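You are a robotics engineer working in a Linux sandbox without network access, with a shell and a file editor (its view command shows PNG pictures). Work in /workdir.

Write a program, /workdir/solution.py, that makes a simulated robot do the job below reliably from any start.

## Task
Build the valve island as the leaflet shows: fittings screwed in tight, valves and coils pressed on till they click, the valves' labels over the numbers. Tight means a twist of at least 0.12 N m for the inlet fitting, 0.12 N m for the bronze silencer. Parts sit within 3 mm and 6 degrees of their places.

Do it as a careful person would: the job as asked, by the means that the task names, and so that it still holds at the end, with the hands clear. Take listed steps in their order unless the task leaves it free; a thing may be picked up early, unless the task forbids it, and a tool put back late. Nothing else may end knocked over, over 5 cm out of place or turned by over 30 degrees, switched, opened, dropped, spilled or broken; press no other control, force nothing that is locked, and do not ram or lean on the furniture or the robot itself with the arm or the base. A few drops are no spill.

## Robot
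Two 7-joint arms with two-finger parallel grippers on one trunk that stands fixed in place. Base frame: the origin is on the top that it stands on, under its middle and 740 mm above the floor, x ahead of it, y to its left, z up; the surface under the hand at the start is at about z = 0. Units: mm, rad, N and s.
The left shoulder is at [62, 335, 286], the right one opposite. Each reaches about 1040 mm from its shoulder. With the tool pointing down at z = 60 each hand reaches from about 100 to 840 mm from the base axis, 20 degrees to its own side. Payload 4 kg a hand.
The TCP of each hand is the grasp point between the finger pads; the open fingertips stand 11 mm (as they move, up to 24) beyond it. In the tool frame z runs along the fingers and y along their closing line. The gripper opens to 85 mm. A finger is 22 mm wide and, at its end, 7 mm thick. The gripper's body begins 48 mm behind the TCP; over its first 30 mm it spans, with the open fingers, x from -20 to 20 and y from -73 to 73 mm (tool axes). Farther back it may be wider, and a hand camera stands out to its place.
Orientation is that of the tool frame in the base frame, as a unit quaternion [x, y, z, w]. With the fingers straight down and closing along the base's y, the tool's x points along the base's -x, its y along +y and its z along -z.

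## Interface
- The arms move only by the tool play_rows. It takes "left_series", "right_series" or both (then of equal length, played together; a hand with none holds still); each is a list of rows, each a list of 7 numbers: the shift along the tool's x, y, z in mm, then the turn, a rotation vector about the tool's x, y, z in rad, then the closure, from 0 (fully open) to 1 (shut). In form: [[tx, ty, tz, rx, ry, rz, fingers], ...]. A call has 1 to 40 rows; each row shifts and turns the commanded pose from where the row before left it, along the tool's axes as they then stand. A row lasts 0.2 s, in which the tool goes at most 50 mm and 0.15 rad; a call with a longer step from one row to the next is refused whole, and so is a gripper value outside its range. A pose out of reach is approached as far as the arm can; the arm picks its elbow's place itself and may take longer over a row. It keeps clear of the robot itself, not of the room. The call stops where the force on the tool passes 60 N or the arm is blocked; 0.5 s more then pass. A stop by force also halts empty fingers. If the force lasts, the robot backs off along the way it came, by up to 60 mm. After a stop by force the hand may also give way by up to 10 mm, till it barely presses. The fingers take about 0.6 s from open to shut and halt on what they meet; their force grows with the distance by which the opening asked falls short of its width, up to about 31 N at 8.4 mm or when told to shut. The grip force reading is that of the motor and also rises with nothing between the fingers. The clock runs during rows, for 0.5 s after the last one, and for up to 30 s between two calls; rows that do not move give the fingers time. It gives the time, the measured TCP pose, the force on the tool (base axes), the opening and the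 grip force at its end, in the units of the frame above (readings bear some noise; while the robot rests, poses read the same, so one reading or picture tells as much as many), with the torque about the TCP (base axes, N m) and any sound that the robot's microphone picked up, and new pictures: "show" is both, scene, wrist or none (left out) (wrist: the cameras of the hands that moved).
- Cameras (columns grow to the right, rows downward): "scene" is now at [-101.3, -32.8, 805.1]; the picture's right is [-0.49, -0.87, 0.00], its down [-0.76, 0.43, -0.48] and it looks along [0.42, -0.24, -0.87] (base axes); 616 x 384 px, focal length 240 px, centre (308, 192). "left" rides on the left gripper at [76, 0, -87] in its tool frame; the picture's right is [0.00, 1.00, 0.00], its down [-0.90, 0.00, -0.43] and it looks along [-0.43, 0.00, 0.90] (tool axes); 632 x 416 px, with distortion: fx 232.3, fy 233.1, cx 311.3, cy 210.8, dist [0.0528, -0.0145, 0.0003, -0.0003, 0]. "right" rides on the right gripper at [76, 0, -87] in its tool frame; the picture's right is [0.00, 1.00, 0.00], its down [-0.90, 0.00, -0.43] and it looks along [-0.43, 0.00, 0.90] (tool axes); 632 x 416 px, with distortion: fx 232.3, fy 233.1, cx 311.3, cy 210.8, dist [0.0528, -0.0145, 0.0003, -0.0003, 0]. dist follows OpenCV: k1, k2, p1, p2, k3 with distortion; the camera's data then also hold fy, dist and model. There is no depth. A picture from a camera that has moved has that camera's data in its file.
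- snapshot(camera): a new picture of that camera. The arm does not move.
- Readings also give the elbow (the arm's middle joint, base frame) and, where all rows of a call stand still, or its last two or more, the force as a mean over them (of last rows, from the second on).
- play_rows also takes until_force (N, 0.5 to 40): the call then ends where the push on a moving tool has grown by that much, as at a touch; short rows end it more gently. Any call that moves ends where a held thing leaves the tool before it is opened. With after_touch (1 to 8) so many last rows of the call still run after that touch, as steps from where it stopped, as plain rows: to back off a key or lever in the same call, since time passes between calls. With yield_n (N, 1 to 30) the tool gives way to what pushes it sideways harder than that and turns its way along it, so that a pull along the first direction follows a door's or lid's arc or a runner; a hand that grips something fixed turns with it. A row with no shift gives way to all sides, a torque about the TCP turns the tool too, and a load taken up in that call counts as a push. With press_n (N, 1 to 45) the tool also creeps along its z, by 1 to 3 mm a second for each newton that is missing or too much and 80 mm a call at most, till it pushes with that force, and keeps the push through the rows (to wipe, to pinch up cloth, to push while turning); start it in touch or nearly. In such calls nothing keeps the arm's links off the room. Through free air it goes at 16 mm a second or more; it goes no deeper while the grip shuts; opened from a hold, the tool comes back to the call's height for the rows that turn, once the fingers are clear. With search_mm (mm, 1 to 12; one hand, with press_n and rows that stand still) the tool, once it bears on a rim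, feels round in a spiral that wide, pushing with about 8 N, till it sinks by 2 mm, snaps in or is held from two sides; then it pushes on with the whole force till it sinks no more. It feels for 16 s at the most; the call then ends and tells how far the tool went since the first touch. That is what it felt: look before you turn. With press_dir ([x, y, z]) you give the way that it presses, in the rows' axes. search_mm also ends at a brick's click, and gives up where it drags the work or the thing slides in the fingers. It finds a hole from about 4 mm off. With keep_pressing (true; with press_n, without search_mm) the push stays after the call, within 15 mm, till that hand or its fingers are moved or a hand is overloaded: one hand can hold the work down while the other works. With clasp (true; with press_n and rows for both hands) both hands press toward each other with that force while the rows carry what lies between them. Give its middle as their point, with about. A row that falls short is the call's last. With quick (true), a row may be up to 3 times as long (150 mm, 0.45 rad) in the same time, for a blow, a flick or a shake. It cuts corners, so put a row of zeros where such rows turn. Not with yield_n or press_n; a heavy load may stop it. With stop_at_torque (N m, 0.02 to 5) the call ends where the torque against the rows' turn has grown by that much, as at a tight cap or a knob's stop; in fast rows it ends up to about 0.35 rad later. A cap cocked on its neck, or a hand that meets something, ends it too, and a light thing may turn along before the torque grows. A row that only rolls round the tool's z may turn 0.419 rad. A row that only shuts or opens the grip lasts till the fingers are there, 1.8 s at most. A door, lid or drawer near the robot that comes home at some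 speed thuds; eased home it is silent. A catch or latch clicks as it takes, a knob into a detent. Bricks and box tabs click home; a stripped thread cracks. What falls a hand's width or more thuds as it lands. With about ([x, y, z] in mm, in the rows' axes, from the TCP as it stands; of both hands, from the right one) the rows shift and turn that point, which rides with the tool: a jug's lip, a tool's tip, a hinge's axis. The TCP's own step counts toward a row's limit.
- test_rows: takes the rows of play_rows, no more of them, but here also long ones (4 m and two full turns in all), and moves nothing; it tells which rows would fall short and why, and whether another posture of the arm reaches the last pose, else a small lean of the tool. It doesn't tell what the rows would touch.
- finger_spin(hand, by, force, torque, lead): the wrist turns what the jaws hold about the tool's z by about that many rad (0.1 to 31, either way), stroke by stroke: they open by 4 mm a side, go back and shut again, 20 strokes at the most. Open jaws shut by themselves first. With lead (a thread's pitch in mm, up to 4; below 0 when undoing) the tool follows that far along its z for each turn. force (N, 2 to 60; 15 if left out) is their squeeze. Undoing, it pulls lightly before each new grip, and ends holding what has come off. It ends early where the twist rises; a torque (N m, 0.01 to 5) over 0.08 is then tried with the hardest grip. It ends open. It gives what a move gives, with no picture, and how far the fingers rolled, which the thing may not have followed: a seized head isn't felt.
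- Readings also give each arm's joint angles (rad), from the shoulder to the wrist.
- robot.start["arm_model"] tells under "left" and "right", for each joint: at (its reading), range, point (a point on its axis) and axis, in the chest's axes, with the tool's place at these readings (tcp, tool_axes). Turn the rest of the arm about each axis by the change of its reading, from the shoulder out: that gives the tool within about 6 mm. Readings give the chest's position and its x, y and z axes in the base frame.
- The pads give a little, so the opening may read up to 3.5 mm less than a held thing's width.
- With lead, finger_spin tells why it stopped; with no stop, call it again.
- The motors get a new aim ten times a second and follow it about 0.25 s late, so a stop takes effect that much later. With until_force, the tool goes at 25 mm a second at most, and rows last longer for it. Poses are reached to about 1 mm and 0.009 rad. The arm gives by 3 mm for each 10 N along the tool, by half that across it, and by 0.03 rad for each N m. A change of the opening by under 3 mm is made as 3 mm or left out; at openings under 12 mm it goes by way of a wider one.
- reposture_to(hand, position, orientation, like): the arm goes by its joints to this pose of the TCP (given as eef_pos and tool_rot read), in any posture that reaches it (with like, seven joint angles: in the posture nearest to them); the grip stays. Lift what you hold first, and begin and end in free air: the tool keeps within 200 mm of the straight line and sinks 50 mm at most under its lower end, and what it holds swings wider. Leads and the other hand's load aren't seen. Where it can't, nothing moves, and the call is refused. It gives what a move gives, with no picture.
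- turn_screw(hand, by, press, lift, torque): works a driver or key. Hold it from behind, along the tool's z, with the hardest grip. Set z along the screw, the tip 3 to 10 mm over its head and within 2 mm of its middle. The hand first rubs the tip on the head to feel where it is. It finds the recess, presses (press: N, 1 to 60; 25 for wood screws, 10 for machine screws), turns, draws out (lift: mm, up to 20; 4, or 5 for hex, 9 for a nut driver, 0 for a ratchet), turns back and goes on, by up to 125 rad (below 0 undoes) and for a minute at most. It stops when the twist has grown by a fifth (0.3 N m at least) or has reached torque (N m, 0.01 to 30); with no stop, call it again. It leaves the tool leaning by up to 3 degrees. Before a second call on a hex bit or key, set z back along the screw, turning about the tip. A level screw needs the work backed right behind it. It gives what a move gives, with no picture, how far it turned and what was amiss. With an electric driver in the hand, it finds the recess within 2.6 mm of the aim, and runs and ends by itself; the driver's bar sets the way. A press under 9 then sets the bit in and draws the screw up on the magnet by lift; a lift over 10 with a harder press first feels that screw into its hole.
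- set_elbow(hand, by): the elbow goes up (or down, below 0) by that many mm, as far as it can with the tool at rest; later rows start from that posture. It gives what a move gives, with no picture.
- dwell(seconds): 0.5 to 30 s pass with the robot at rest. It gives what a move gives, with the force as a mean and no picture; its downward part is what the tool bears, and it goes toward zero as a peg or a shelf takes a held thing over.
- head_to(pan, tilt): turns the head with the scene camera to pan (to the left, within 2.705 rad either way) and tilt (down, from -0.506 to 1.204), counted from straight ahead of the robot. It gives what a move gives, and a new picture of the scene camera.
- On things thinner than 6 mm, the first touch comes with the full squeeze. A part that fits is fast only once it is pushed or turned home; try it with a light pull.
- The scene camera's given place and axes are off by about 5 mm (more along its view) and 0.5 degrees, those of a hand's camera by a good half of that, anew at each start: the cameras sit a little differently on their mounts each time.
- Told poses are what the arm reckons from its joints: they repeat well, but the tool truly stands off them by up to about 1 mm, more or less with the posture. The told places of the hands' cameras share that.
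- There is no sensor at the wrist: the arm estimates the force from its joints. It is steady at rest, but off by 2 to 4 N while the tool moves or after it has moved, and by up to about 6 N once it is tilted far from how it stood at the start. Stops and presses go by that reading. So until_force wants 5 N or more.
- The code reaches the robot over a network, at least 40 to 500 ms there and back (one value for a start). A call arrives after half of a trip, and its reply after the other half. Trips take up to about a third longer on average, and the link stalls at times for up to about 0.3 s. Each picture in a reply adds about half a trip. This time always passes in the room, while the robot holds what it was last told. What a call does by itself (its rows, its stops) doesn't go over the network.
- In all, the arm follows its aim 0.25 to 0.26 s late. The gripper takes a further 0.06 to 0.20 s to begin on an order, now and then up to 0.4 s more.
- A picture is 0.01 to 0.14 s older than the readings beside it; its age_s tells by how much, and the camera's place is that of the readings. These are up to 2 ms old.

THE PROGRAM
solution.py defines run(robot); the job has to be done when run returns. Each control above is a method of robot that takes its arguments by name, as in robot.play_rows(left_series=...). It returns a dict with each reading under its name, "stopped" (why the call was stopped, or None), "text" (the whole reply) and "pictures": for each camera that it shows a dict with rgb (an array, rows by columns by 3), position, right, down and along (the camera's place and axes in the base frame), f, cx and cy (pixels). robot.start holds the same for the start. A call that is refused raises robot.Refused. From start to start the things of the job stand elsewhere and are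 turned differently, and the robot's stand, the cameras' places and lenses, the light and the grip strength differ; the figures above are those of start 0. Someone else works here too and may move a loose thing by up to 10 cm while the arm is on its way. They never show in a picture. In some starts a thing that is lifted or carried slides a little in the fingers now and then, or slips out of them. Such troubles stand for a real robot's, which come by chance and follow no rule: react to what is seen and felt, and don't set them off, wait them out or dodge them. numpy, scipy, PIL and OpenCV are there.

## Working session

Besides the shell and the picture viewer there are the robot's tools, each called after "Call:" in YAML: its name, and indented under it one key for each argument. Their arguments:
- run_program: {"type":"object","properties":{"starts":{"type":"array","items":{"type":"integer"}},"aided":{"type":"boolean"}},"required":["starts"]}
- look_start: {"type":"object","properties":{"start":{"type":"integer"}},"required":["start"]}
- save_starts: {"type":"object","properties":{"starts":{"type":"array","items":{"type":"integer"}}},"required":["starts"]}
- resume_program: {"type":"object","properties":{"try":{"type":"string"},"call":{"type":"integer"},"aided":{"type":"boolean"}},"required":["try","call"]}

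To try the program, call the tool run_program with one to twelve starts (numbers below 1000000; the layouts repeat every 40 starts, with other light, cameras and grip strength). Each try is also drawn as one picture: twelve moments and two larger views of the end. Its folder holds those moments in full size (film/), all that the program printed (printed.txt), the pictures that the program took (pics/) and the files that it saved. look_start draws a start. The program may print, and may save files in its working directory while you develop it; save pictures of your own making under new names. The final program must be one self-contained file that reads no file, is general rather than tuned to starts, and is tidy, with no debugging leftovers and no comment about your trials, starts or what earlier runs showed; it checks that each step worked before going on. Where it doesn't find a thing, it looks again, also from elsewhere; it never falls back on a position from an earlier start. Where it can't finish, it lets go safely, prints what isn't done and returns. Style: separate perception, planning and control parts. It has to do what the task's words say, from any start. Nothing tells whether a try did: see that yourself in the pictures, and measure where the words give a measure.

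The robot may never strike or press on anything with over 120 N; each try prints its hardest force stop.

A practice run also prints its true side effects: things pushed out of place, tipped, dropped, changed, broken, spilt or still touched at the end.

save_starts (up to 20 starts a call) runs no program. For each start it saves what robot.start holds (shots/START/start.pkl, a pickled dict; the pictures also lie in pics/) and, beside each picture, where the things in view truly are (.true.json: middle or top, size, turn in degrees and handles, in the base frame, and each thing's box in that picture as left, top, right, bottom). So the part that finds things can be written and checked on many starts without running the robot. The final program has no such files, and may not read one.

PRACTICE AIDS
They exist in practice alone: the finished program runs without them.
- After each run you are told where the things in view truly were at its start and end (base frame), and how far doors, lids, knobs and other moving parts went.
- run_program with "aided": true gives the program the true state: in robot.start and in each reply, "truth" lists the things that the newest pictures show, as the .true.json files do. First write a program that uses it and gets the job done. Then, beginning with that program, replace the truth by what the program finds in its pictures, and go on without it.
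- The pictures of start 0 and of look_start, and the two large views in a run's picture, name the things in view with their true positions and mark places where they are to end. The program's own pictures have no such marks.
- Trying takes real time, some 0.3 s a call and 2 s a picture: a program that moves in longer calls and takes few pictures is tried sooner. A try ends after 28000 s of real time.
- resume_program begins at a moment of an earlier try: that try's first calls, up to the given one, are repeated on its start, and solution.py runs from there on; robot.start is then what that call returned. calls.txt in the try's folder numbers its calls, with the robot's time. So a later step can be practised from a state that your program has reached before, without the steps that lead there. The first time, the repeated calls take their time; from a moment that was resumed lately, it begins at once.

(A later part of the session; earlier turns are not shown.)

```bash
cd /workdir; ls; ls dev tmp; wc -l dev/*.py; cat build.sh; cat dev/p0*.py
```

```text
__pycache__
build.sh
dev
pics
runs
shots
solution.py
start0
tmp
dev:
e1.py
e2.py
e3.py
e4.py
e5.py
e6.py
g1.py
p0_basics.py
p1_shapes.py
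p2_things.py
p3_view.py
p4_bench.py
p5_plan.py
p6_control.py
p7_job.py
x0.py
x1.py
z_debug.py

tmp:
a1.py
a2.py
a3.py
a4.py
a5.pkl
a5.py
a6.py
a7.py
a8.py
b1.py
b10.py
b11.py
b12.py
b13.py
b14.py
b2.py
b3.py
b4.py
b5.py
b6.py
b7.py
b8.py
b9.py
ba.pkl
ba.py
benches.pkl
c1.py
c2.py
c3.py
c4.py
c5.py
c6.py
c7.py
c8.py
cal.py
cal2.py
cal3.py
col.pkl
d1.py
det.pkl
dev_c5
drops.py
ds.pkl
ds.py
ih.py
ih2.py
ih3.py
ih4.py
ih5.py
lib.py
m0.png
m1.png
manis.pkl
mont.py
nw.py
nw2.py
o.png
press.py
press2.py
sub.py
truth.py
u.py
z_exp.py
z_survey.py
    31 dev/e1.py
    39 dev/e2.py
    24 dev/e3.py
     9 dev/e4.py
    23 dev/e5.py
    22 dev/e6.py
    30 dev/g1.py
   113 dev/p0_basics.py
   143 dev/p1_shapes.py
   242 dev/p2_things.py
   417 dev/p3_view.py
   293 dev/p4_bench.py
   452 dev/p5_plan.py
   145 dev/p6_control.py
   375 dev/p7_job.py
    44 dev/x0.py
    67 dev/x1.py
    60 dev/z_debug.py
  2529 total
#!/bin/sh
# ./build.sh [debug]
cd /workdir
cat dev/p[0-9]*.py > solution.py
[ "$1" = debug ] && cat dev/z_debug.py >> solution.py
python3 -m py_compile solution.py
"""Builds the valve island: fittings screwed in, valves and coils pressed on.

The parts of this file, in order: geometry, shapes, perception, planning, control, the job.
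Units are mm, rad and N. A pose is a 4 x 4 matrix that maps a thing's frame into the base frame.
"""
from collections import Counter, namedtuple
from contextlib import suppress
from copy import copy
from functools import cached_property, lru_cache
from itertools import islice, product

import cv2
import numpy as np
from scipy.sparse.csgraph import dijkstra
from scipy.spatial.transform import Rotation

# ======================================================================================
# Geometry
# ======================================================================================

X, Y, Z = np.eye(3)
DEG = np.pi / 180


def unit(v):
    v = np.asarray(v, float)
    return v / np.maximum(np.linalg.norm(v, axis=-1, keepdims=True), 1e-12)


def pose(axes=None, origin=(0, 0, 0)):
    T = np.eye(4)
    if axes is not None:
        T[:3, :3] = axes
    T[:3, 3] = origin
    return T


def shift(x=0.0, y=0.0, z=0.0):
    return pose(None, (x, y, z))


def turn(axis, angle):
    return pose(cv2.Rodrigues(np.asarray(axis, float) * angle)[0])


def twist(motion):
    """The pose for a shift (first three numbers) and a rotation vector (last three)."""
    motion = np.asarray(motion, float)
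    return pose(cv2.Rodrigues(motion[3:].copy())[0], motion[:3])


def inverse(T):
    return pose(T[:3, :3].T, -T[:3, :3].T @ T[:3, 3])


def carry(T, points):
    return np.asarray(points, float) @ T[:3, :3].T + T[:3, 3]


def aim(z, x, origin=(0, 0, 0)):
    """The pose with this z axis whose x axis is nearest to x."""
    z = unit(z)
    x = unit(np.asarray(x, float) - z * np.dot(x, z))
    return pose(np.column_stack([x, np.cross(z, x), z]), origin)


def heading(angle):
    return np.array([np.cos(angle), np.sin(angle), 0.0])


def bearing(v):
    return float(np.arctan2(v[1], v[0]))


def rotation_between(A, B):
    """The rotation vector, in A's axes, that turns pose A into pose B."""
    return Rotation.from_matrix(A[:3, :3].T @ B[:3, :3]).as_rotvec()


def angle_between(A, B):
    return float(np.linalg.norm(rotation_between(A, B)))


def distance(A, B):
    return float(np.linalg.norm(A[:3, 3] - B[:3, 3]))


def blend(A, B, share):
    """The pose that share of the way from A to B."""
    T = A @ turn(rotation_between(A, B), share)
    T[:3, 3] = A[:3, 3] + share * (B[:3, 3] - A[:3, 3])
    return T


def raised(T, height):
    return shift(z=height) @ T


def ground(centre, reach, spacing, z=0.0):
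    """A square grid of points on a level."""
    steps = np.arange(-reach, reach + spacing / 2, spacing)
    return np.stack(np.meshgrid(centre[0] + steps, centre[1] + steps, z, indexing="ij"), -1)[:, :, 0]


def lattice(*spans):
    """All the rows of values from minus to plus each span's reach, in that span's steps."""
    return np.array(list(product(*(np.arange(-reach, reach + step / 2, step) for reach, step in spans))))


def wrap(angle):
    return (angle + np.pi) % (2 * np.pi) - np.pi
```

```bash
cd /workdir; cat dev/p1*.py dev/p2*.py
```

```text
# ======================================================================================
# Shapes: what the things look like and how much room they take
# ======================================================================================

class Solid:
    """A convex piece between two level rings of corners, each in anticlockwise order."""

    def __init__(self, low, high, paint=None, smooth=False, top_paint=None, lines="all"):
        """lines tells which of its edges pictures are searched for: all, outline, top or none."""
        self.low, self.high = np.asarray(low, float), np.asarray(high, float)
        self.paint, self.top_paint, self.smooth, self.lines = paint, top_paint, smooth, lines
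        self.sides = unit(np.cross(np.roll(self.low, -1, 0) - self.low, self.high - self.low))
        self.normals = np.vstack([self.sides, -Z, Z])
        self.offsets = np.r_[(self.sides * self.low).sum(1), -self.low[0, 2], self.high[0, 2]]

    def edges(self):
        """Each edge's two ends, the normals of its two faces, and whether it is a crease."""
        for k, side in enumerate(self.sides):
            following, crease = (k + 1) % len(self.sides), self.lines != "outline"
            if self.lines != "none":
                yield self.high[k], self.high[following], side, Z, crease
            if self.lines in ("all", "outline"):
                yield self.low[k], self.low[following], side, -Z, crease
                yield self.low[k], self.high[k], side, self.sides[k - 1], crease and not self.smooth

    def skin(self, spacing):
        """Points spread evenly over the faces, each with its normal and its paint."""
        height = self.high[0, 2] - self.low[0, 2]
        lengths = np.linalg.norm(np.roll(self.low, -1, 0) - self.low, axis=1)
        marks = np.r_[0, np.cumsum(lengths)]
        for way, share in product(marks[-1] * middles(marks[-1], spacing), middles(height, spacing)):
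            k = np.searchsorted(marks, way) - 1
            ring = self.low + share * (self.high - self.low)
            step = (ring[(k + 1) % len(ring)] - ring[k]) * (way - marks[k]) / lengths[k]
            yield ring[k] + step, self.sides[k], self.paint
        top_paint = self.paint if self.top_paint is None else self.top_paint
        for ring, normal, paint in ((self.low, -Z, self.paint), (self.high, Z, top_paint)):
            start, size = ring.min(0), np.ptp(ring, axis=0)
            for a, b in product(middles(size[0], spacing), middles(size[1], spacing)):
                point = start + size * (a, b, 0)
                if (self.normals @ point - self.offsets).max() < 1e-6:
                    yield point, normal, paint


def middles(length, spacing):
    """The middles, as shares of a length, of its equal pieces of about that spacing."""
    count = max(1, int(length / spacing + 0.537))
    return (np.arange(count) + 0.5) / count


def circle(radius, z, at=(0, 0), corners=20):
    angles = np.arange(corners) * 2 * np.pi / corners
    return np.column_stack([at[0] + radius * np.cos(angles), at[1] + radius * np.sin(angles),
                            np.full(corners, z)])


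def rectangle(xs, ys, z):
    (left, right), (near, far) = sorted(xs), sorted(ys)
    return [(left, near, z), (right, near, z), (right, far, z), (left, far, z)]


def box(xs, ys, zs, paint=None, **style):
    return Solid(*(rectangle(xs, ys, z) for z in zs), paint, **style)


def centred_box(length, width, zs, paint=None, **style):
    return box((-length / 2, length / 2), (-width / 2, width / 2), zs, paint, **style)


def rod(radii, zs, paint=None, at=(0, 0), **style):
    radii = np.broadcast_to(radii, 2)
    return Solid(circle(radii[0], zs[0], at), circle(radii[1], zs[1], at), paint, True, **style)


def hexagon(flats, zs, paint):
    return Solid(*(circle(flats / np.sqrt(3), z, corners=6) for z in zs), paint)


class Shape:
    """Solids in one frame, with rings drawn on their top faces and spots of other paint."""

    def __init__(self, solids, rings=(), spots=(), spacing=2.5, grain=4.0):
        self.solids = solids
        self.normals = np.vstack([solid.normals for solid in solids])
        self.offsets = np.concatenate([solid.offsets for solid in solids])
        self.starts = np.cumsum([0] + [len(solid.offsets) for solid in solids[:-1]])
        self.corners = np.vstack([ring for solid in solids for ring in (solid.low, solid.high)])
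        self.middle = (self.corners.min(0) + self.corners.max(0)) / 2
        self.radius = np.linalg.norm(self.corners - self.middle, axis=1).max()
        edges = [edge for solid in solids for edge in solid.edges()]
        edges += [(a, b, Z, Z, True) for ring in rings for a, b in zip(ring, np.roll(ring, -1, 0))]
        marks = [(a + share * (b - a), unit(b - a), first, second, crease)
                 for a, b, first, second, crease in edges
                 for share in middles(np.linalg.norm(b - a), spacing)]
        if marks:
            self.edge, self.tangent, self.first, self.second, self.crease = map(np.array, zip(*marks))
        marks = [(*mark, k) for k, solid in enumerate(solids) if solid.paint for mark in solid.skin(grain) if mark[2]]
        if marks:
            outer = self.depth(np.array([mark[0] + 0.3 * mark[1] for mark in marks])) > 0
            marks = [mark for mark, keep in zip(marks, outer) if keep] + [(*spot, len(solids)) for spot in spots]
            self.skin, self.facing, self.paint, self.piece = map(np.array, zip(*marks))

    def depth(self, points):
        """About how far each point is outside the shape; below zero inside it."""
        heights = points @ self.normals.T - self.offsets
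        return np.maximum.reduceat(heights, self.starts, axis=-1).min(-1)

    def hides(self, points, eye, margin=-0.15):
        """Whether the shape, grown by the margin, is in the way from the eye to each point."""
        room = self.offsets + margin - self.normals @ eye
        rate = (points - eye) @ self.normals.T
        share = room / np.where(np.abs(rate) < 1e-9, 1e-9, rate)
        enter = np.maximum.reduceat(np.where(rate < -1e-9, share, 0), self.starts, axis=1)
        leave = np.minimum.reduceat(np.where(rate < -1e-9, 1, share), self.starts, axis=1)
        return (enter < np.minimum(leave, 1)).any(1)

    def edges_seen(self, eye):
        """The indices of the edge points that show from this eye."""
        sight = eye - self.edge
        first, second = (sight * self.first).sum(1) > 0, (sight * self.second).sum(1) > 0
        index = np.flatnonzero((first ^ second) | (self.crease & first))
        return index[~self.hides(self.edge[index], eye)]

    def outline_seen(self, eye, gap):
        """Points that show from this eye just outside the shape's outline."""
        sight = unit(eye - self.edge)
        first, second = (sight * self.first).sum(1), (sight * self.second).sum(1)
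        outward = unit(np.abs(second)[:, None] * self.first + np.abs(first)[:, None] * self.second)
        beyond = (self.edge + gap * outward - 60 * sight)[first * second < 0]
        return beyond[~self.hides(beyond, eye, gap / 2)]

    def skin_seen(self, eye):
        """The indices of the surface points that show from this eye, and their weights.

        A point counts by how squarely it shows, and for more on a small piece.
        """
        square = (unit(eye - self.skin) * self.facing).sum(1)
        index = np.flatnonzero(square > 0.15)
        index = index[~self.hides(self.skin[index], eye)]
        areas = np.bincount(self.piece[index], square[index])
        return index, square[index] / np.sqrt(areas[self.piece[index]] + 3)


# --- The work -------------------------------------------------------------------------
# The manifold's frame: origin on the bench under its middle, x away from the numbers,
# y towards the inlet. A part's frame: origin under its foot, z up as it is fitted; a
# valve's label is at its -x end.

DECK = 30.0
PIN_X, PIN_HEIGHT = (-20.0, 8.0), 6.5
STATION_Y = [38.0 * (2.5 - k) for k in range(6)]
INLET_PORT, EXHAUST_PORTS = (0.0, 143.0), [(25.0, -143.0), (-25.0, -143.0)]
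RACK_TOP, RACK_HOLES = 12.0, [(0.0, y) for y in (-55.0, 0.0, 55.0)]
VALVE_TOP, STEM_TOP, STEM_X = 26.0, 47.0, 26.0
COIL_HEIGHT = 22.0
THREAD = 8.0

# The leaflet: the valves from station 1 to 6, each with its number of stems.
VALVE_ROW = [("red", 2), ("white", 1), ("blue", 2), ("yellow", 1), ("green", 1), ("orange", 2)]

MANIFOLD = Shape(
    [centred_box(90, 326, (0, DECK), "pale", lines="top"), centred_box(96, 356, (0, 6), lines="none")]
    + [rod((4.0, 3.3), (DECK, DECK + PIN_HEIGHT - 0.3), None, at, lines="outline")
       for at in product(PIN_X, STATION_Y)],
    rings=[circle(6.7, DECK - 0.9, at) for at in [INLET_PORT] + EXHAUST_PORTS], spacing=4, grain=12)
RACK = Shape(
    [centred_box(36, 156, (0, RACK_TOP), "slate", lines="top"), centred_box(40, 176, (0, 3), lines="none")],
    rings=[circle(6.8, RACK_TOP, at) for at in RACK_HOLES], spacing=3, grain=8)
VALVE_BODY = Shape([centred_box(82, 20, (0, VALVE_TOP))], spacing=1000)


class Kind:
    """A sort of part. rests lists its poses on the bench, and guises those of them that look different."""

    def __init__(self, name, family, shape, rests, paints, stems=()):
        self.name, self.family, self.shape = name, family, shape
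        self.rests, self.paints, self.stems = rests, paints, stems
        self.guises = rests[:2] if len(stems) == 2 else rests


def rest_of(T):
    return "upright" if T[2, 2] > 0.7 else "inverted" if T[2, 2] < -0.7 else "lying"


def valve_kind(colour, count):
    """Either end may have the label, so they have no paint; the stems mirror the body."""
    paint, stems = "pale" if colour == "white" else colour, (STEM_X, -STEM_X)[:count]
    solids = [centred_box(82, 20, (0, 8), "pale"), centred_box(82, 20, (8, VALVE_TOP), paint)]
    solids += [centred_box(83, 17, (10, 24), lines="none")]
    solids += [rod(4.2, (VALVE_TOP, STEM_TOP - 1), f"pale {paint}", (x, 0), lines="outline") for x in stems]
    lying = [shift(z=10) @ turn(X, side * 90 * DEG) @ shift(z=-17) for side in (1, -1)]
    return Kind(colour + " valve", "valve", Shape(solids), [np.eye(4)] + lying, (paint,), stems)


def fitting_kind(name, head, droop, paints):
    solids = [rod(6, (0, THREAD), "bronze", lines="outline"), hexagon(20, (THREAD, 20), paints[0])] + head
    lying = shift(z=11.5) @ turn(Y, 90 * DEG + droop) @ shift(z=-20)
    on_head = shift(z=head[-1].high[0, 2]) @ turn(X, np.pi)
    return Kind(name, "fitting", Shape(solids, spacing=2, grain=3.5), [np.eye(4), lying, on_head], paints)


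def coil_kind():
    ring = [(point, Z, "pale") for point in circle(7.4, COIL_HEIGHT, corners=12)]
    bore = [(point, Z, "dark") for point in circle(2.5, COIL_HEIGHT, corners=5)]
    solids = [rod(10.7, (0, COIL_HEIGHT), "dark", top_paint="", lines="outline"),
              rod(11.05, (13.5, 18.5), "bronze", top_paint="", lines="none")]
    shape = Shape(solids, [circle(9.45, COIL_HEIGHT), circle(5.45, COIL_HEIGHT)], ring + bore, 2, 4.4)
    lying = shift(z=10.7) @ turn(Y, 90 * DEG) @ shift(z=-COIL_HEIGHT / 2)
    on_head = shift(z=COIL_HEIGHT) @ turn(X, np.pi)
    return Kind("coil", "coil", shape, [np.eye(4), lying, on_head], ("dark", "pale"))


VALVES = [valve_kind(colour, count) for colour, count in VALVE_ROW]
INLET = fitting_kind("inlet fitting", [rod(9.5, (20, 32), "pale"), rod(9.7, (32, 36), "blue")],
                     0.0, ("pale", "blue"))
SILENCER = fitting_kind("silencer", [rod((8.7, 7.7), (20, 43.5), "bronze")], 7 * DEG, ("bronze",))
COIL = coil_kind()

Seat = namedtuple("Seat", "name kind place")
"""Where a part belongs, in the manifold's frame."""

# The seats in the order of the leaflet's steps.
SEATS = [
    Seat("inlet fitting", INLET, shift(*INLET_PORT, DECK - THREAD)),
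    *(Seat(f"silencer {k + 1}", SILENCER, shift(*port, DECK - THREAD)) for k, port in enumerate(EXHAUST_PORTS)),
    *(Seat(f"{kind.name} at station {k + 1}", kind, shift(0, STATION_Y[k], DECK)) for k, kind in enumerate(VALVES)),
    *(Seat(f"{'rear' if x > 0 else 'front'} coil at station {k + 1}", COIL, shift(x, STATION_Y[k], DECK + VALVE_TOP))
      for k, kind in enumerate(VALVES) for x in kind.stems),
]
NEEDED = Counter(seat.kind for seat in SEATS)


# --- The robot ------------------------------------------------------------------------

HANDS = ("left", "right")
FULL_OPENING = 85
HAND_CAMERA = aim((-0.430, 0, 0.903), Y, (76.35, 0, -86.8))
PALM = [box((-20, 20), (-45, 45), (-95, -47)), rod(41, (-170, -88)),
        box((-57, -30), (-20, 20), (-118, -73))]
CAMERA_BODY = [box((67, 104), (-14, 14), (-112, -73)), box((35, 91), (-47, 47), (-162, -132))]
MAST = Shape([rod(53, (0, 48)), rod(47, (48, 66)), box((-125, 75), (-29, 29), (86, 110)),
              Solid(rectangle((-40, 15), (-17, 17), 110), rectangle((-150, -65), (-17, 17), 650))], spacing=1000)
COLUMN = Shape([rod(48, (0, 335))], spacing=1000)


def finger_reach(width):
    """How far the fingertips stand beyond the TCP at this opening."""
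    return np.sqrt(57.5 ** 2 - (width / 2 - 5.5) ** 2) - 33.0


def fingers(width, pieces):
    """Boxes for both fingers; a piece is its half width, its span outward and its span up."""
    tip = finger_reach(width)
    return [box((-half, half), side * (width / 2 + np.array(out)), (tip - up[1], tip - up[0]))
            for side in (1, -1) for half, out, up in pieces]


@lru_cache(maxsize=None)
def hand_solids(width):
    pieces = [(11, (0, 7), (0, 37.5)), (7, (7, 13), (7, 26)), (14, (4, 22), (26, 44))]
    solids, tip, gap = fingers(width, pieces) + PALM, finger_reach(width), width / 2
    for side in (1, -1):
        knuckle = side * np.array([15, 62 + gap / 7])
        solids += [box((-19, 19), (side * max(gap - 14, 3), side * (gap + 16)), (-92, tip - 40)),
                   box((-13, 13), knuckle, (-96, tip - 82)),
                   Solid(rectangle((-13, 13), knuckle, tip - 82),
                         rectangle((-13, 13), (side * (gap + 8), side * (gap + 32)), tip - 44))]
    return solids


@lru_cache(maxsize=None)
def hand_outline(width):
    """The hand as it blocks its own camera."""
    return Shape(hand_solids(width), spacing=1000)


def pads(width):
    """The finger pads as the hand's camera sees them."""
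    solids = []
    for pad in fingers(width, [(10.8, (0.1, 6.8), (4.0, 38.0))]):
        tip = pad.high * (0.7, 1, 1) + (0, 0, 3.0)
        solids += [pad, Solid(pad.high, tip, lines="outline")]
    return Shape(solids, spacing=2)


def ball_angles(turns, sign):
    """The angles about z, y and z that make up these rotations; the middle one has that sign."""
    return np.column_stack([np.arctan2(sign * turns[:, 1, 2], sign * turns[:, 0, 2]),
                            sign * np.arccos(np.clip(turns[:, 2, 2], -1, 1)),
                            np.arctan2(sign * turns[:, 2, 1], -sign * turns[:, 2, 0])])


class Arm:
    """The kinematics of one arm, for many postures at once."""

    LINKS = ((0, 1, 48), (1, 3, 52), (3, 5, 48), (5, 6, 44), (6, 7, 95))

    def __init__(self, model, chest):
        self.at = np.array(model["at"])
        self.limits = np.array(model["range"])
        self.points = carry(chest, model["point"])
        self.axes = unit(np.array(model["axis"]) @ chest[:3, :3].T)
        x, _, z = model["tool_axes"]
        self.tool = chest @ aim(z, x, model["tcp"])
        self.foot = self.points[0] * (1, 1, 0)
        (tool,), (points,), (axes,) = self.forward(np.zeros(7))
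        self.signs = np.sign(axes.sum(1))
        self.shoulder = self.foot + Z * points[1, 2]
        self.lengths = np.diff([points[1, 2], points[3, 2], points[5, 2], tool[2, 3]])
        self.mounting = tool[:3, :3]

    def forward(self, joints):
        """The tool poses, and the points and directions of the joints' axes."""
        joints = np.atleast_2d(joints)
        R, t = np.broadcast_to(np.eye(3), (len(joints), 3, 3)), np.zeros((len(joints), 3))
        points, axes = [], []
        for point, axis, angle in zip(self.points, self.axes, (joints - self.at).T[:, :, None, None]):
            points.append(R @ point + t)
            axes.append(R @ axis)
            K = np.cross(np.eye(3), axis)
            R = R @ (np.eye(3) + np.sin(angle) * K + (1 - np.cos(angle)) * (K @ K))
            t = points[-1] - R @ point
        T = np.tile(np.eye(4), (len(joints), 1, 1))
        T[:, :3, :3], T[:, :3, 3] = R, t
        return T @ self.tool, np.stack(points, 1), np.stack(axes, 1)

    def backward(self, tools, swivel, wrist):
        """The joint angles for tool poses, not numbers where those are too far or too near.

        swivel is the elbow's angle from its highest place, wrist the sign of the wrist's bend.
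        """
        upper, fore, hand = self.lengths
        span = tools[:, :3, 3] - hand * tools[:, :3, 2] - self.shoulder
        far, along = np.linalg.norm(span, axis=1, keepdims=True), unit(span)
        cosine = (upper ** 2 + far ** 2 - fore ** 2) / (2 * upper * far)
        cosine = np.where(np.abs(cosine) < 1, cosine, np.nan)
        up, swivel = unit(Z - along * along[:, 2:]), np.reshape(swivel, (-1, 1))
        out = up * np.cos(swivel) + np.cross(along, up) * np.sin(swivel)
        first = along * cosine + out * np.sqrt(1 - cosine ** 2)
        second, hinge = (span - upper * first) / fore, np.cross(out, along)
        above, below = (np.stack([np.cross(hinge, link), hinge, link], -1) for link in (first, second))
        rest = below.transpose(0, 2, 1) @ tools[:, :3, :3] @ self.mounting.T
        return self.signs * np.column_stack([
            ball_angles(above, np.where(above[:, 2, 0] < 0, 1, -1)),
            np.arccos(np.clip((first * second).sum(1), -1, 1)), ball_angles(rest, wrist)])

    def swivel(self, joints):
        """The elbow's angle from its highest place."""
        points = self.forward(joints)[1][0]
        along, elbow = unit(points[5] - points[1]), points[3] - points[1]
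        up = unit(Z - along * along[2])
        return np.arctan2(elbow @ np.cross(along, up), elbow @ up)

    def allows(self, joints, slack):
        return ((joints > self.limits[:, 0] + slack) & (joints < self.limits[:, 1] - slack)).all(-1)

    def hanging(self, towards, reach, height, roll):
        """The posture with the tool pointing down at that bearing, reach and height from the foot."""
        tool = aim(-Z, Y, self.foot + reach * heading(towards) + height * Z)
        return np.r_[self.backward(tool[None], 0, 1)[0, :6], roll]

    def parked(self, joints):
        """The posture in which the arm waits, out at its own side."""
        return self.hanging(np.sign(self.foot[1]) * 125 * DEG, 330, 360, np.clip(joints[6], -2.5, 2.5))

    @cached_property
    def vias(self):
        """High postures by way of which the arm may get from one posture to another."""
        return [self.hanging(towards * DEG, reach, height, 0) for towards in range(-140, 141, 35)
                for reach, height in ((200, 360), (360, 360), (330, 180), (520, 360))]

    def outline(self, joints, margin):
        """The links, and last the hand, as shapes with their poses."""
        (tool,), (points,), _ = self.forward(joints)
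        points = np.vstack([self.foot, points[1:], tool[:3, 3] - 60 * tool[:3, 2]])
        return [(link_shape(round(np.linalg.norm(points[b] - points[a]), -1), radius + margin),
                 aim(points[b] - points[a], (0.6, 0.7, 0.01), points[a])) for a, b, radius in self.LINKS]


@lru_cache(maxsize=None)
def link_shape(length, radius):
    ends = [circle(1.05 * radius, z, corners=10) for z in (-radius, length + radius)]
    return Shape([Solid(*ends, lines="none")])
```

```bash
cd /workdir; cat dev/p3*.py
```

```text
# ======================================================================================
# Perception
# ======================================================================================

def cloud(paint, share, mean, spread, ties):
    """A cluster of a paint's colours (see View.colours), from its spreads and their correlations."""
    ab, av, bv = ties
    covariance = np.outer(spread, spread) * [[1, ab, av], [ab, 1, bv], [av, bv, 1]]
    return paint, share, mean, np.linalg.inv(np.linalg.cholesky(covariance))


PAINT_CLOUDS = [cloud(*row) for row in [
    ("mat", 3.86, (0.01, 0.0, 0.01), (0.02, 0.017, 0.065), (0.5, -0.1, 0.0)),
    ("mat", 0.14, (0.02, 0.01, -0.24), (0.023, 0.02, 0.13), (0.4, -0.1, 0.1)),
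    ("mat", 0.05, (0.02, -0.01, -0.65), (0.03, 0.03, 0.25), (0.3, 0.0, 0.0)),
    ("pale", 1.1, (0.2, 0.08, 0.54), (0.027, 0.033, 0.242), (-0.5, -0.2, 0.5)),
    ("pale", 0.35, (0.1, -0.01, -0.3), (0.054, 0.04, 0.249), (0.4, 0.5, 0.6)),
    ("pale", 0.05, (0.32, -0.05, -0.04), (0.117, 0.127, 0.269), (-0.2, -0.2, 0.1)),
    ("dark", 0.53, (0.1, 0.06, -1.75), (0.094, 0.089, 0.275), (0.6, -0.5, -0.6)),
    ("dark", 0.47, (0.15, -0.14, -1.08), (0.12, 0.116, 0.389), (-0.6, -0.2, 0.4)),
    ("slate", 0.25, (0.19, 0.15, -0.6), (0.025, 0.025, 0.17), (0.2, 0.0, 0.0)),
    ("bronze", 0.53, (0.39, -0.38, 0.07), (0.07, 0.104, 0.324), (-0.8, -0.5, 0.7)),
    ("bronze", 0.47, (0.26, -0.34, -0.5), (0.086, 0.14, 0.231), (-0.6, 0.0, 0.2)),
    ("red", 0.4, (1.07, 0.06, -0.13), (0.148, 0.048, 0.183), (-0.4, -0.3, 0.3)),
    ("red", 0.1, (0.89, -0.02, -0.89), (0.322, 0.052, 0.299), (-0.2, -0.4, 0.2)),
    ("blue", 0.44, (-0.16, 0.63, -0.05), (0.109, 0.081, 0.2), (-0.7, 0.3, -0.1)),
    ("blue", 0.16, (-0.21, 0.47, -0.62), (0.168, 0.203, 0.337), (-0.9, 0.4, -0.5)),
    ("yellow", 0.42, (0.4, -1.03, 0.21), (0.043, 0.259, 0.176), (-0.3, -0.1, 0.3)),
    ("yellow", 0.08, (0.34, -0.89, -0.6), (0.084, 0.391, 0.287), (-0.8, -0.3, 0.5)),
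    ("green", 0.4, (-0.36, -0.22, -0.13), (0.119, 0.064, 0.156), (0.8, 0.3, 0.3)),
    ("green", 0.1, (-0.36, -0.26, -0.92), (0.198, 0.121, 0.298), (0.9, 0.6, 0.6)),
    ("orange", 0.41, (0.83, -0.46, 0.08), (0.065, 0.139, 0.167), (-0.7, -0.2, 0.3)),
    ("orange", 0.09, (0.74, -0.5, -0.79), (0.178, 0.231, 0.232), (-0.9, -0.3, 0.3)),
]]


def sample(image, pixels):
    """An image's values at fractional pixels, given in an array of any shape."""
    flat = np.asarray(pixels, np.float32).reshape(-1, 2)
    rows = np.zeros((len(flat) // 1024 + 1, 1024, 2), np.float32)
    rows.reshape(-1, 2)[:len(flat)] = flat
    values = cv2.remap(image, rows, None, cv2.INTER_LINEAR, borderMode=cv2.BORDER_REPLICATE)
    return values.reshape(-1, *image.shape[2:])[:len(flat)].reshape(pixels.shape[:-1] + image.shape[2:])


class View:
    """A picture with its camera's pose and lens.

    robot and things list the shapes, each with its pose, that are known to block its sight.
    """

    def __init__(self, picture, camera, robot=(), things=(), known_mat=None):
        self.robot, self.things, self.known_mat = list(robot), list(things), known_mat
        self.rgb = np.asarray(picture["rgb"])[..., :3].astype(np.float32)
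        self.camera, self.eye = camera, camera[:3, 3]
        self.focal = np.array([picture["f"], picture.get("fy", picture["f"])])
        self.centre = np.array([picture["cx"], picture["cy"]]) - 0.5
        self.lens = np.array(picture.get("dist", np.zeros(5)), float)
        self.size = np.array(self.rgb.shape[1::-1])
        self.tone = cv2.GaussianBlur(np.sqrt(self.rgb + 4), (0, 0), 0.6)

    def project(self, points):
        local = carry(inverse(self.camera), points)
        flat = np.clip(local[..., :2] / np.maximum(local[..., 2:], 1e-3), -1.7, 1.7)
        x, y = flat[..., 0], flat[..., 1]
        k1, k2, p1, p2, k3 = self.lens
        r2 = np.minimum(x * x + y * y, 3.2)
        gain = 1 + r2 * (k1 + r2 * (k2 + r2 * k3))
        bent = np.stack([x * gain + 2 * p1 * x * y + p2 * (r2 + 2 * x * x),
                         y * gain + 2 * p2 * x * y + p1 * (r2 + 2 * y * y)], -1)
        return bent * self.focal + self.centre

    def scale(self, points):
        """Millimetres per pixel at these points."""
        return np.linalg.norm(np.asarray(points) - self.eye, axis=-1) / self.focal[0]

    def on_bench(self, points):
        """Where the lines of sight through these points meet the bench."""
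        return self.eye + (points - self.eye) * self.eye[2] / np.maximum(self.eye[2] - points[..., 2:], 5)

    def frames(self, points, border=4):
        """Whether each point is in the picture."""
        pixels = self.project(points)
        return ((pixels > border) & (pixels < self.size - 1 - border)).all(-1)

    def shows(self, points, skip=None):
        """Whether each point is in the picture and behind no known thing."""
        seen, blockers = self.frames(points), [thing for thing in self.robot + self.things if thing[0] is not skip]
        if blockers:
            offsets = np.array([carry(T, shape.middle) for shape, T in blockers]) - self.eye
            aside = (offsets ** 2).sum(1) - np.maximum(unit(points - self.eye) @ offsets.T, 0) ** 2
            near = seen[..., None] & (aside < [shape.radius ** 2 for shape, _ in blockers])
            for k in np.flatnonzero(near.reshape(-1, len(offsets)).any(0)):
                (shape, T), risk = blockers[k], near[..., k]
                seen[risk] &= ~shape.hides(carry(inverse(T), points[risk]), carry(inverse(T), self.eye), 0.4)
        return seen

    @cached_property
    def slopes(self):
        """Per pixel, the products of the tone's slopes across and down, summed over the colours."""
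        across, down = (cv2.Sobel(self.tone, -1, *order, scale=1 / 8) for order in ((1, 0), (0, 1)))
        return np.dstack([(across * across).sum(2), (across * down).sum(2), (down * down).sum(2)])

    @cached_property
    def logs(self):
        """Per pixel, on a log scale: red to green, blue to green, brightness."""
        red, green, blue = np.log(cv2.GaussianBlur(self.rgb, (0, 0), 0.6) + 10).transpose(2, 0, 1)
        return np.dstack([red - green, blue - green, (red + green + blue) / 3])

    @cached_property
    def mat(self):
        """The mat's colour; at first sight, the greenest that fills a good part of the picture."""
        logs, mat = self.logs[::6, ::6].reshape(-1, 3), self.known_mat
        if mat is None:
            lit = logs[logs[:, 2] > np.percentile(logs[:, 2], 90) - 1.1]
            mat = np.median(lit[lit[:, 0] <= np.percentile(lit[:, 0], 20)], 0)
        alike = logs[(np.abs(logs - mat) < (0.06, 0.06, 0.7)).all(1)]
        return np.median(alike, 0) if len(alike) > 200 else mat

    @cached_property
    def colours(self):
        """The logs against the mat's, with the unevenness of the light taken out."""
        colours = self.logs - self.mat
        coarse = colours[4::8, 4::8]
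        on_mat = (np.abs(coarse) < (0.07, 0.07, 0.9)).all(2).astype(np.float32)
        light = cv2.GaussianBlur(on_mat * coarse[..., 2], (0, 0), 3) / (cv2.GaussianBlur(on_mat, (0, 0), 3) + 0.02)
        colours[..., 2] -= cv2.resize(light, tuple(self.size))
        return colours

    @cached_property
    def paints(self):
        """Per paint, a picture of how likely each pixel shows it."""
        odds = {}
        for paint, share, mean, inverse_spread in PAINT_CLOUDS:
            miss = cv2.transform(self.colours - np.float32(mean), np.float32(inverse_spread))
            cloud = np.float32(share * np.linalg.det(inverse_spread)) / (1 + (miss * miss).sum(2) / 6) ** 4.5
            odds[paint] = odds.get(paint, 0) + cloud
        total = sum(odds.values()) + np.float32(1e-4)
        return {paint: cloud / total for paint, cloud in odds.items()}


Edges = namedtuple("Edges", "index target normal weight")
FAINT = 0.45


def find_edges(view, shape, T, reach):
    """For each edge point that shows, the picture's edge within reach pixels across it."""
    index = shape.edges_seen(carry(inverse(T), view.eye))
    index = index[view.shows(carry(T, shape.edge[index]), skip=shape)]
    pixels = view.project(carry(T, shape.edge[index]))
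    along = view.project(carry(T, shape.edge[index] + 0.5 * shape.tangent[index])) - pixels
    along = unit(along)
    normal = along[:, ::-1] * (1, -1)
    steps = np.arange(-np.ceil(2 * reach) - 2, np.ceil(2 * reach) + 3) * 0.5
    lines = pixels[:, None] + steps[:, None] * normal[:, None]
    profile = sum(sample(view.tone, lines + side * along[:, None]) for side in (-0.8, 0, 0.8)) / 3
    slope = np.linalg.norm(profile[:, 2:] - profile[:, :-2], axis=2)
    before, at, after, steps = slope[:, :-2], slope[:, 1:-1], slope[:, 2:], steps[2:-2]
    worth = np.where((at >= before) & (at > after), at / (at + 0.6), 0) * np.exp(-(steps / reach) ** 2)
    best = np.arange(len(index)), worth.argmax(1)
    before, at, after = before[best], at[best], after[best]
    offset = steps[best[1]] + 0.25 * np.clip((after - before) / np.maximum(2 * at - before - after, 1e-6), -1, 1)
    weight = np.where(worth[best] > 0, at ** 2 / (at ** 2 + FAINT ** 2), 0)
    return Edges(index, pixels + offset[:, None] * normal, normal, weight)


def likeliest(view, shape, T, poses, count):
    """A few of the poses, all near T but well apart, that lay most of a shape's edges on the picture's."""
    edges = find_edges(view, shape, T, 1)
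    if not len(edges.index):
        return [T]
    pixels = view.project(shape.edge[edges.index] @ poses[:, :3, :3].swapaxes(1, 2) + poses[:, None, :3, 3])
    across, down = edges.normal.T
    slope = (sample(view.slopes, pixels) * np.column_stack([across ** 2, 2 * across * down, down ** 2])).sum(-1)
    scores, chosen = (slope / (slope + FAINT ** 2)).mean(1), []
    for _ in range(count):
        chosen.append(scores.argmax())
        scores[np.linalg.norm(pixels - pixels[chosen[-1]], axis=-1).mean(1) < 2] = -1
    return list(poses[chosen])


def edge_misses(view, shape, T, edges):
    return ((view.project(carry(T, shape.edge[edges.index])) - edges.target) * edges.normal).sum(1)


def settle(misses, weight, values, spread, tolerance):
    """One robust Gauss-Newton step; spread is how far each value is expected from zero."""
    base = misses(values)
    slopes = np.column_stack([(misses(values + 0.01 * step) - base) / 0.01 for step in np.diag(spread)])
    weight = weight / (1 + (base / tolerance) ** 2) ** 2
    normal = slopes.T @ (slopes * weight[:, None]) + np.eye(len(spread))
    return values - spread * np.linalg.solve(normal, slopes.T @ (weight * base) + values / spread)


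def refine(pieces, posed, spread, reaches):
    """The pose that best lays shapes' edges on the pictures'.

    A piece is a view, a shape and the shape's place in the frame that is sought; posed maps
    free values, each expected within its spread of zero, to that frame's pose.
    """
    values, spread = np.zeros(len(spread)), np.array(spread, float)
    for reach in reaches:
        found = [find_edges(view, shape, posed(values) @ place, reach) for view, shape, place in pieces]

        def misses(values):
            T = posed(values)
            return np.concatenate([edge_misses(view, shape, T @ place, edges)
                                   for (view, shape, place), edges in zip(pieces, found)])

        values = settle(misses, np.concatenate([edges.weight for edges in found]), values, spread, reach / 2)
    return posed(values)


def refine_resting(view, shape, T, reaches, rolls=False):
    """Refines a pose by sliding and swivelling it on its support, and maybe by rolling it."""
    middle = carry(T, shape.middle)

    def posed(values):
        moved = shift(*(middle + (*values[:2], 0))) @ turn(Z, values[2]) @ shift(*-middle) @ T
        return moved @ turn(Z, values[3]) if rolls else moved

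    return refine([(view, shape, np.eye(4))], posed, (4, 4, 0.1, 0.3)[:3 + rolls], reaches)


def edge_support(view, shape, T):
    """The share of the shape's visible edges that the picture bears out."""
    edges = find_edges(view, shape, T, 1.5)
    fit = edges.weight * np.exp(-(edge_misses(view, shape, T, edges) / 1.1) ** 2)
    return float(fit.mean()) if len(fit) else 0.0


def paint_agreement(view, shape, index, pixels):
    """How likely the pixels (one for each skin point, along the last axis) have one of that point's paints."""
    agreement = np.zeros(pixels.shape[:-1])
    for paints in set(shape.paint[index]):
        own = shape.paint[index] == paints
        agreement[..., own] = sum(sample(view.paints[paint], pixels[..., own, :]) for paint in set(paints.split()))
    return agreement


class Sighting:
    """How well a picture bears out a part at a pose, each from 0 to 1.

    share is how much of it shows; paint and edge are how well its colours and edges agree;
    free is how much of what shows next to it, known things apart, is bare mat.
    """

    def __init__(self, view, kind, T):
        self.kind, self.pose, shape = kind, T, kind.shape
        eye, self.scale = carry(inverse(T), view.eye), view.scale(carry(T, shape.middle))
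        index, weight = shape.skin_seen(eye)
        points = carry(T, shape.skin[index])
        shown = weight * view.shows(points, skip=shape)
        self.share = shown.sum() / max(weight.sum(), 1e-6)
        self.paint = shown @ paint_agreement(view, shape, index, view.project(points)) / max(shown.sum(), 1e-6)
        self.edge = edge_support(view, shape, T)
        around = view.on_bench(carry(T, shape.outline_seen(eye, 1.5 + 2.5 * self.scale)))
        mat = sample(view.paints["mat"], view.project(around[view.shows(around, skip=shape)]))
        self.free = (mat.sum() + 3) / (len(mat) + 4)
        self.merit = self.paint ** 2 * self.edge * np.sqrt(self.free)
        self.credible = self.share > 0.5 and self.paint > 0.6 and self.edge > 0.27
        self.convincing = self.credible and self.share > 0.6 and self.free > 0.55 and self.merit > 0.18


def sight(view, kind, T, slack=3.0):
    """Fits a resting part to the picture, starting from a pose within about slack mm of its true one."""
    reach = np.clip(slack / view.scale(T[:3, 3]), 2, 5)
    T = refine_resting(view, kind.shape, T, (reach, reach, 0.7 * reach, 1.5))
    rolls = kind.family == "fitting" and rest_of(T) == "lying"
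    return Sighting(view, kind, refine_resting(view, kind.shape, best_roll(view, kind, T), (1.5, 1.2), rolls))


def best_roll(view, kind, T):
    """A part's pose, with a fitting's hexagon turned as it shows."""
    rolls = range(0, 60, 10) if kind.family == "fitting" else [0]
    return max((T @ turn(Z, roll * DEG) for roll in rolls), key=lambda rolled: edge_support(view, kind.shape, rolled))


@lru_cache(maxsize=None)
def nudges(radius):
    """Level moves that shift and swivel a part of that radius by a few mm."""
    return np.array([shift(x, y) @ turn(Z, arc / radius) for x, y, arc in lattice((8, 1), (8, 1), (4.5, 1.5))])


def polished(view, seen):
    """The best fit within a few mm of a sighting."""
    kind, middle = seen.kind, carry(seen.pose, seen.kind.shape.middle)
    trials = shift(*middle) @ nudges(kind.shape.radius) @ shift(*-middle) @ seen.pose
    return best_of([seen] + [sight(view, kind, T, 0) for T in likeliest(view, kind.shape, seen.pose, trials, 4)])


def best_sighting(view, kind, place):
    """The best way to see a part of this kind resting about this place, or None."""
    shape, trials = kind.shape, []
    slides = (ground((0, 0), 4, 1) * (4.0 if kind.family == "valve" else 2.5)).reshape(-1, 1, 3)
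    for rest, resting in enumerate(kind.guises):
        is_round = kind.family != "valve" and rest_of(resting) != "lying"
        for yaw in [0] if is_round else np.arange(24) * 15 * DEG:
            T = turn(Z, yaw) @ resting
            T = shift(*((place - carry(T, shape.middle)) * (1, 1, 0))) @ T
            eye = carry(inverse(T), view.eye)
            index, weight = (values[::1 + len(values) // 100] for values in shape.skin_seen(eye))
            inside = paint_agreement(view, shape, index, view.project(carry(T, shape.skin[index]) + slides))
            around = view.on_bench(carry(T, shape.outline_seen(eye, 5)[::4]))
            free = sample(view.paints["mat"], view.project(around + slides)).mean(1)
            scores = inside @ weight / weight.sum() * (0.6 + 0.4 * free)
            trials.append((scores.max(), rest, yaw, shift(*slides[scores.argmax(), 0]) @ T))
    trials.sort(key=lambda trial: -trial[0])
    chosen = []
    for score, rest, yaw, T in trials:
        fresh = all(rest != other[0] or abs(wrap(yaw - other[1])) > 20 * DEG for other in chosen)
        if fresh and score > max(0.35, 0.75 * trials[0][0]) and len(chosen) < 6:
            chosen.append((rest, yaw, T))
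    best = best_of(sight(view, kind, T) for _, _, T in chosen)
    return polished(view, best) if best and best.credible else best


def best_of(sightings):
    return max(filter(None, sightings), key=lambda seen: seen.merit, default=None)


def seeds(view, kind, grid, pixels, allowed):
    """The middles of the patches with the kind's paints, in a grid of points that show at these pixels."""
    blur = (8.0 if kind.family == "valve" else 5.0) / np.linalg.norm(grid[0, 1] - grid[0, 0])
    shares = [cv2.GaussianBlur(sample(view.paints[paint], pixels) * allowed, (0, 0), blur) for paint in kind.paints]
    strength = sum(shares)
    mixed = np.min([cv2.GaussianBlur(share, (0, 0), blur) for share in shares], 0) > 0.025
    peaks = (strength >= cv2.dilate(strength, np.ones((7, 7)))) & (strength > 0.4) & mixed
    points, weights, middles = grid[strength > 0.25], strength[strength > 0.25], []
    for middle in grid[peaks][np.argsort(-strength[peaks])]:
        for _ in range(3):
            near = np.linalg.norm(points - middle, axis=1) < kind.shape.radius
            middle = np.average(points[near], 0, weights[near])
        if all(np.linalg.norm(middle - other) > 8 for other in middles):
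            middles.append(middle)
    return middles


def find_block(view, shape, centre, reach):
    """The likeliest pose of a long block of one paint within reach of a place, and its score (0 to 1)."""
    block, spacing = shape.solids[0], 5.0
    half = block.high.max(0)
    grid = ground(centre, reach + half[1], spacing, half[2])
    votes = (sample(view.paints[block.paint], view.project(grid)) - 0.5) * view.shows(grid, skip=shape)
    offsets, trials = ground((0, 0), spacing * (half[1] // spacing + 8), spacing), []
    for yaw in np.arange(-90, 90, 3) * DEG:
        outside = (np.abs(carry(turn(Z, -yaw), offsets)) - half)[..., :2].max(-1)
        inner, band = outside < 0, (outside >= 0) & (outside < 24)
        scores = cv2.filter2D(np.float32(votes), -1, inner / inner.sum() - band / band.sum(),
                              borderType=cv2.BORDER_CONSTANT)
        trials.append((shift(*grid.reshape(-1, 3)[scores.argmax(), :2]) @ turn(Z, yaw), float(scores.max())))
    return max(trials, key=lambda trial: trial[1])


def fit_block(view, shape, rough):
    """The exact pose of a block, whichever way round it lies, and how well its edges agree."""
    starts = [rough @ shift(x, y) for x, y in product((-7, 0, 7), (-9, 0, 9))]
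    near = max((refine_resting(view, shape, T, (5, 4, 3, 2)) for T in starts),
               key=lambda T: edge_support(view, shape, T))
    poses = [refine_resting(view, shape, near @ turn(Z, yaw), (4, 3, 2, 1.5, 1.2)) for yaw in (0, np.pi)]
    return max(((T, edge_support(view, shape, T)) for T in poses), key=lambda fit: fit[1])


def label_evidence(view, kind, T):
    """Above zero where the picture has a coloured valve's label at its -x end, below at the other."""
    plain, painted = (next(np.array(mean[:2]) for paint, _, mean, _ in PAINT_CLOUDS if paint == wanted)
                      for wanted in ("pale", kind.paints[0]))
    for end in (-1, 1):
        points = carry(T, [(41 * end, y, z) for y in range(-5, 6, 2) for z in range(14, 21, 2)])
        square = unit(view.eye - points.mean(0)) @ T[:3, 0] * end
        if 12 * square / view.scale(points[0]) > 4 and view.shows(points, skip=kind.shape).all():
            hue = sample(view.colours, view.project(points))[:, :2].mean(0)
            tint = (hue - plain) @ (painted - plain) / np.sum((painted - plain) ** 2)
            return end * float(np.clip((tint - 0.45) / 0.2, -1, 1))
    return 0.0


def stem_evidence(view, kind, T):
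    """Above zero where the picture has a valve's only stem at its +x end, below at the other."""
    eye, evidence = carry(inverse(T), view.eye), 0.0
    for end in (-1, 1):
        points = carry(T, [(STEM_X * end, 0, z) for z in range(30, 45, 2)])
        behind = view.on_bench(points)
        free = view.shows(behind, skip=kind.shape) & ~VALVE_BODY.hides(carry(inverse(T), behind), eye, 2)
        pixels = view.project(points[free])
        evidence += end * (sample(view.paints["pale"], pixels) - sample(view.paints["mat"], pixels)).sum() / 6
    return float(evidence)


class HandCamera:
    """A hand's camera, whose true place on the hand is learnt from how it sees the open pads."""

    def __init__(self):
        self.place, self.pad_views, self.mat = HAND_CAMERA, [], None

    def learn(self, picture, width):
        if width < FULL_OPENING - 2 or len(self.pad_views) >= 4:
            return
        view, shape, told = View(picture, np.eye(4)), pads(width), inverse(HAND_CAMERA)
        self.pad_views.append((view, shape, np.eye(4)))

        def fitted(start):
            return refine(self.pad_views, lambda values: twist(values) @ start,
                          (3, 3, 3, 0.002, 0.002, 0.002), (2.5, 2, 1.5, 1.2))

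        def support(T):
            return sum(edge_support(view, shape, T) for view, shape, _ in self.pad_views)

        trials = np.array([shift(*offset) @ told for offset in lattice((7, 0.7), (7, 0.7), (14, 2))])
        starts = likeliest(view, shape, told, trials, 4) + [inverse(pose(HAND_CAMERA[:3, :3], self.place[:3, 3]))]
        self.place = inverse(max(map(fitted, starts), key=support))


def told_camera(picture):
    return aim(picture["along"], picture["right"], picture["position"])
```

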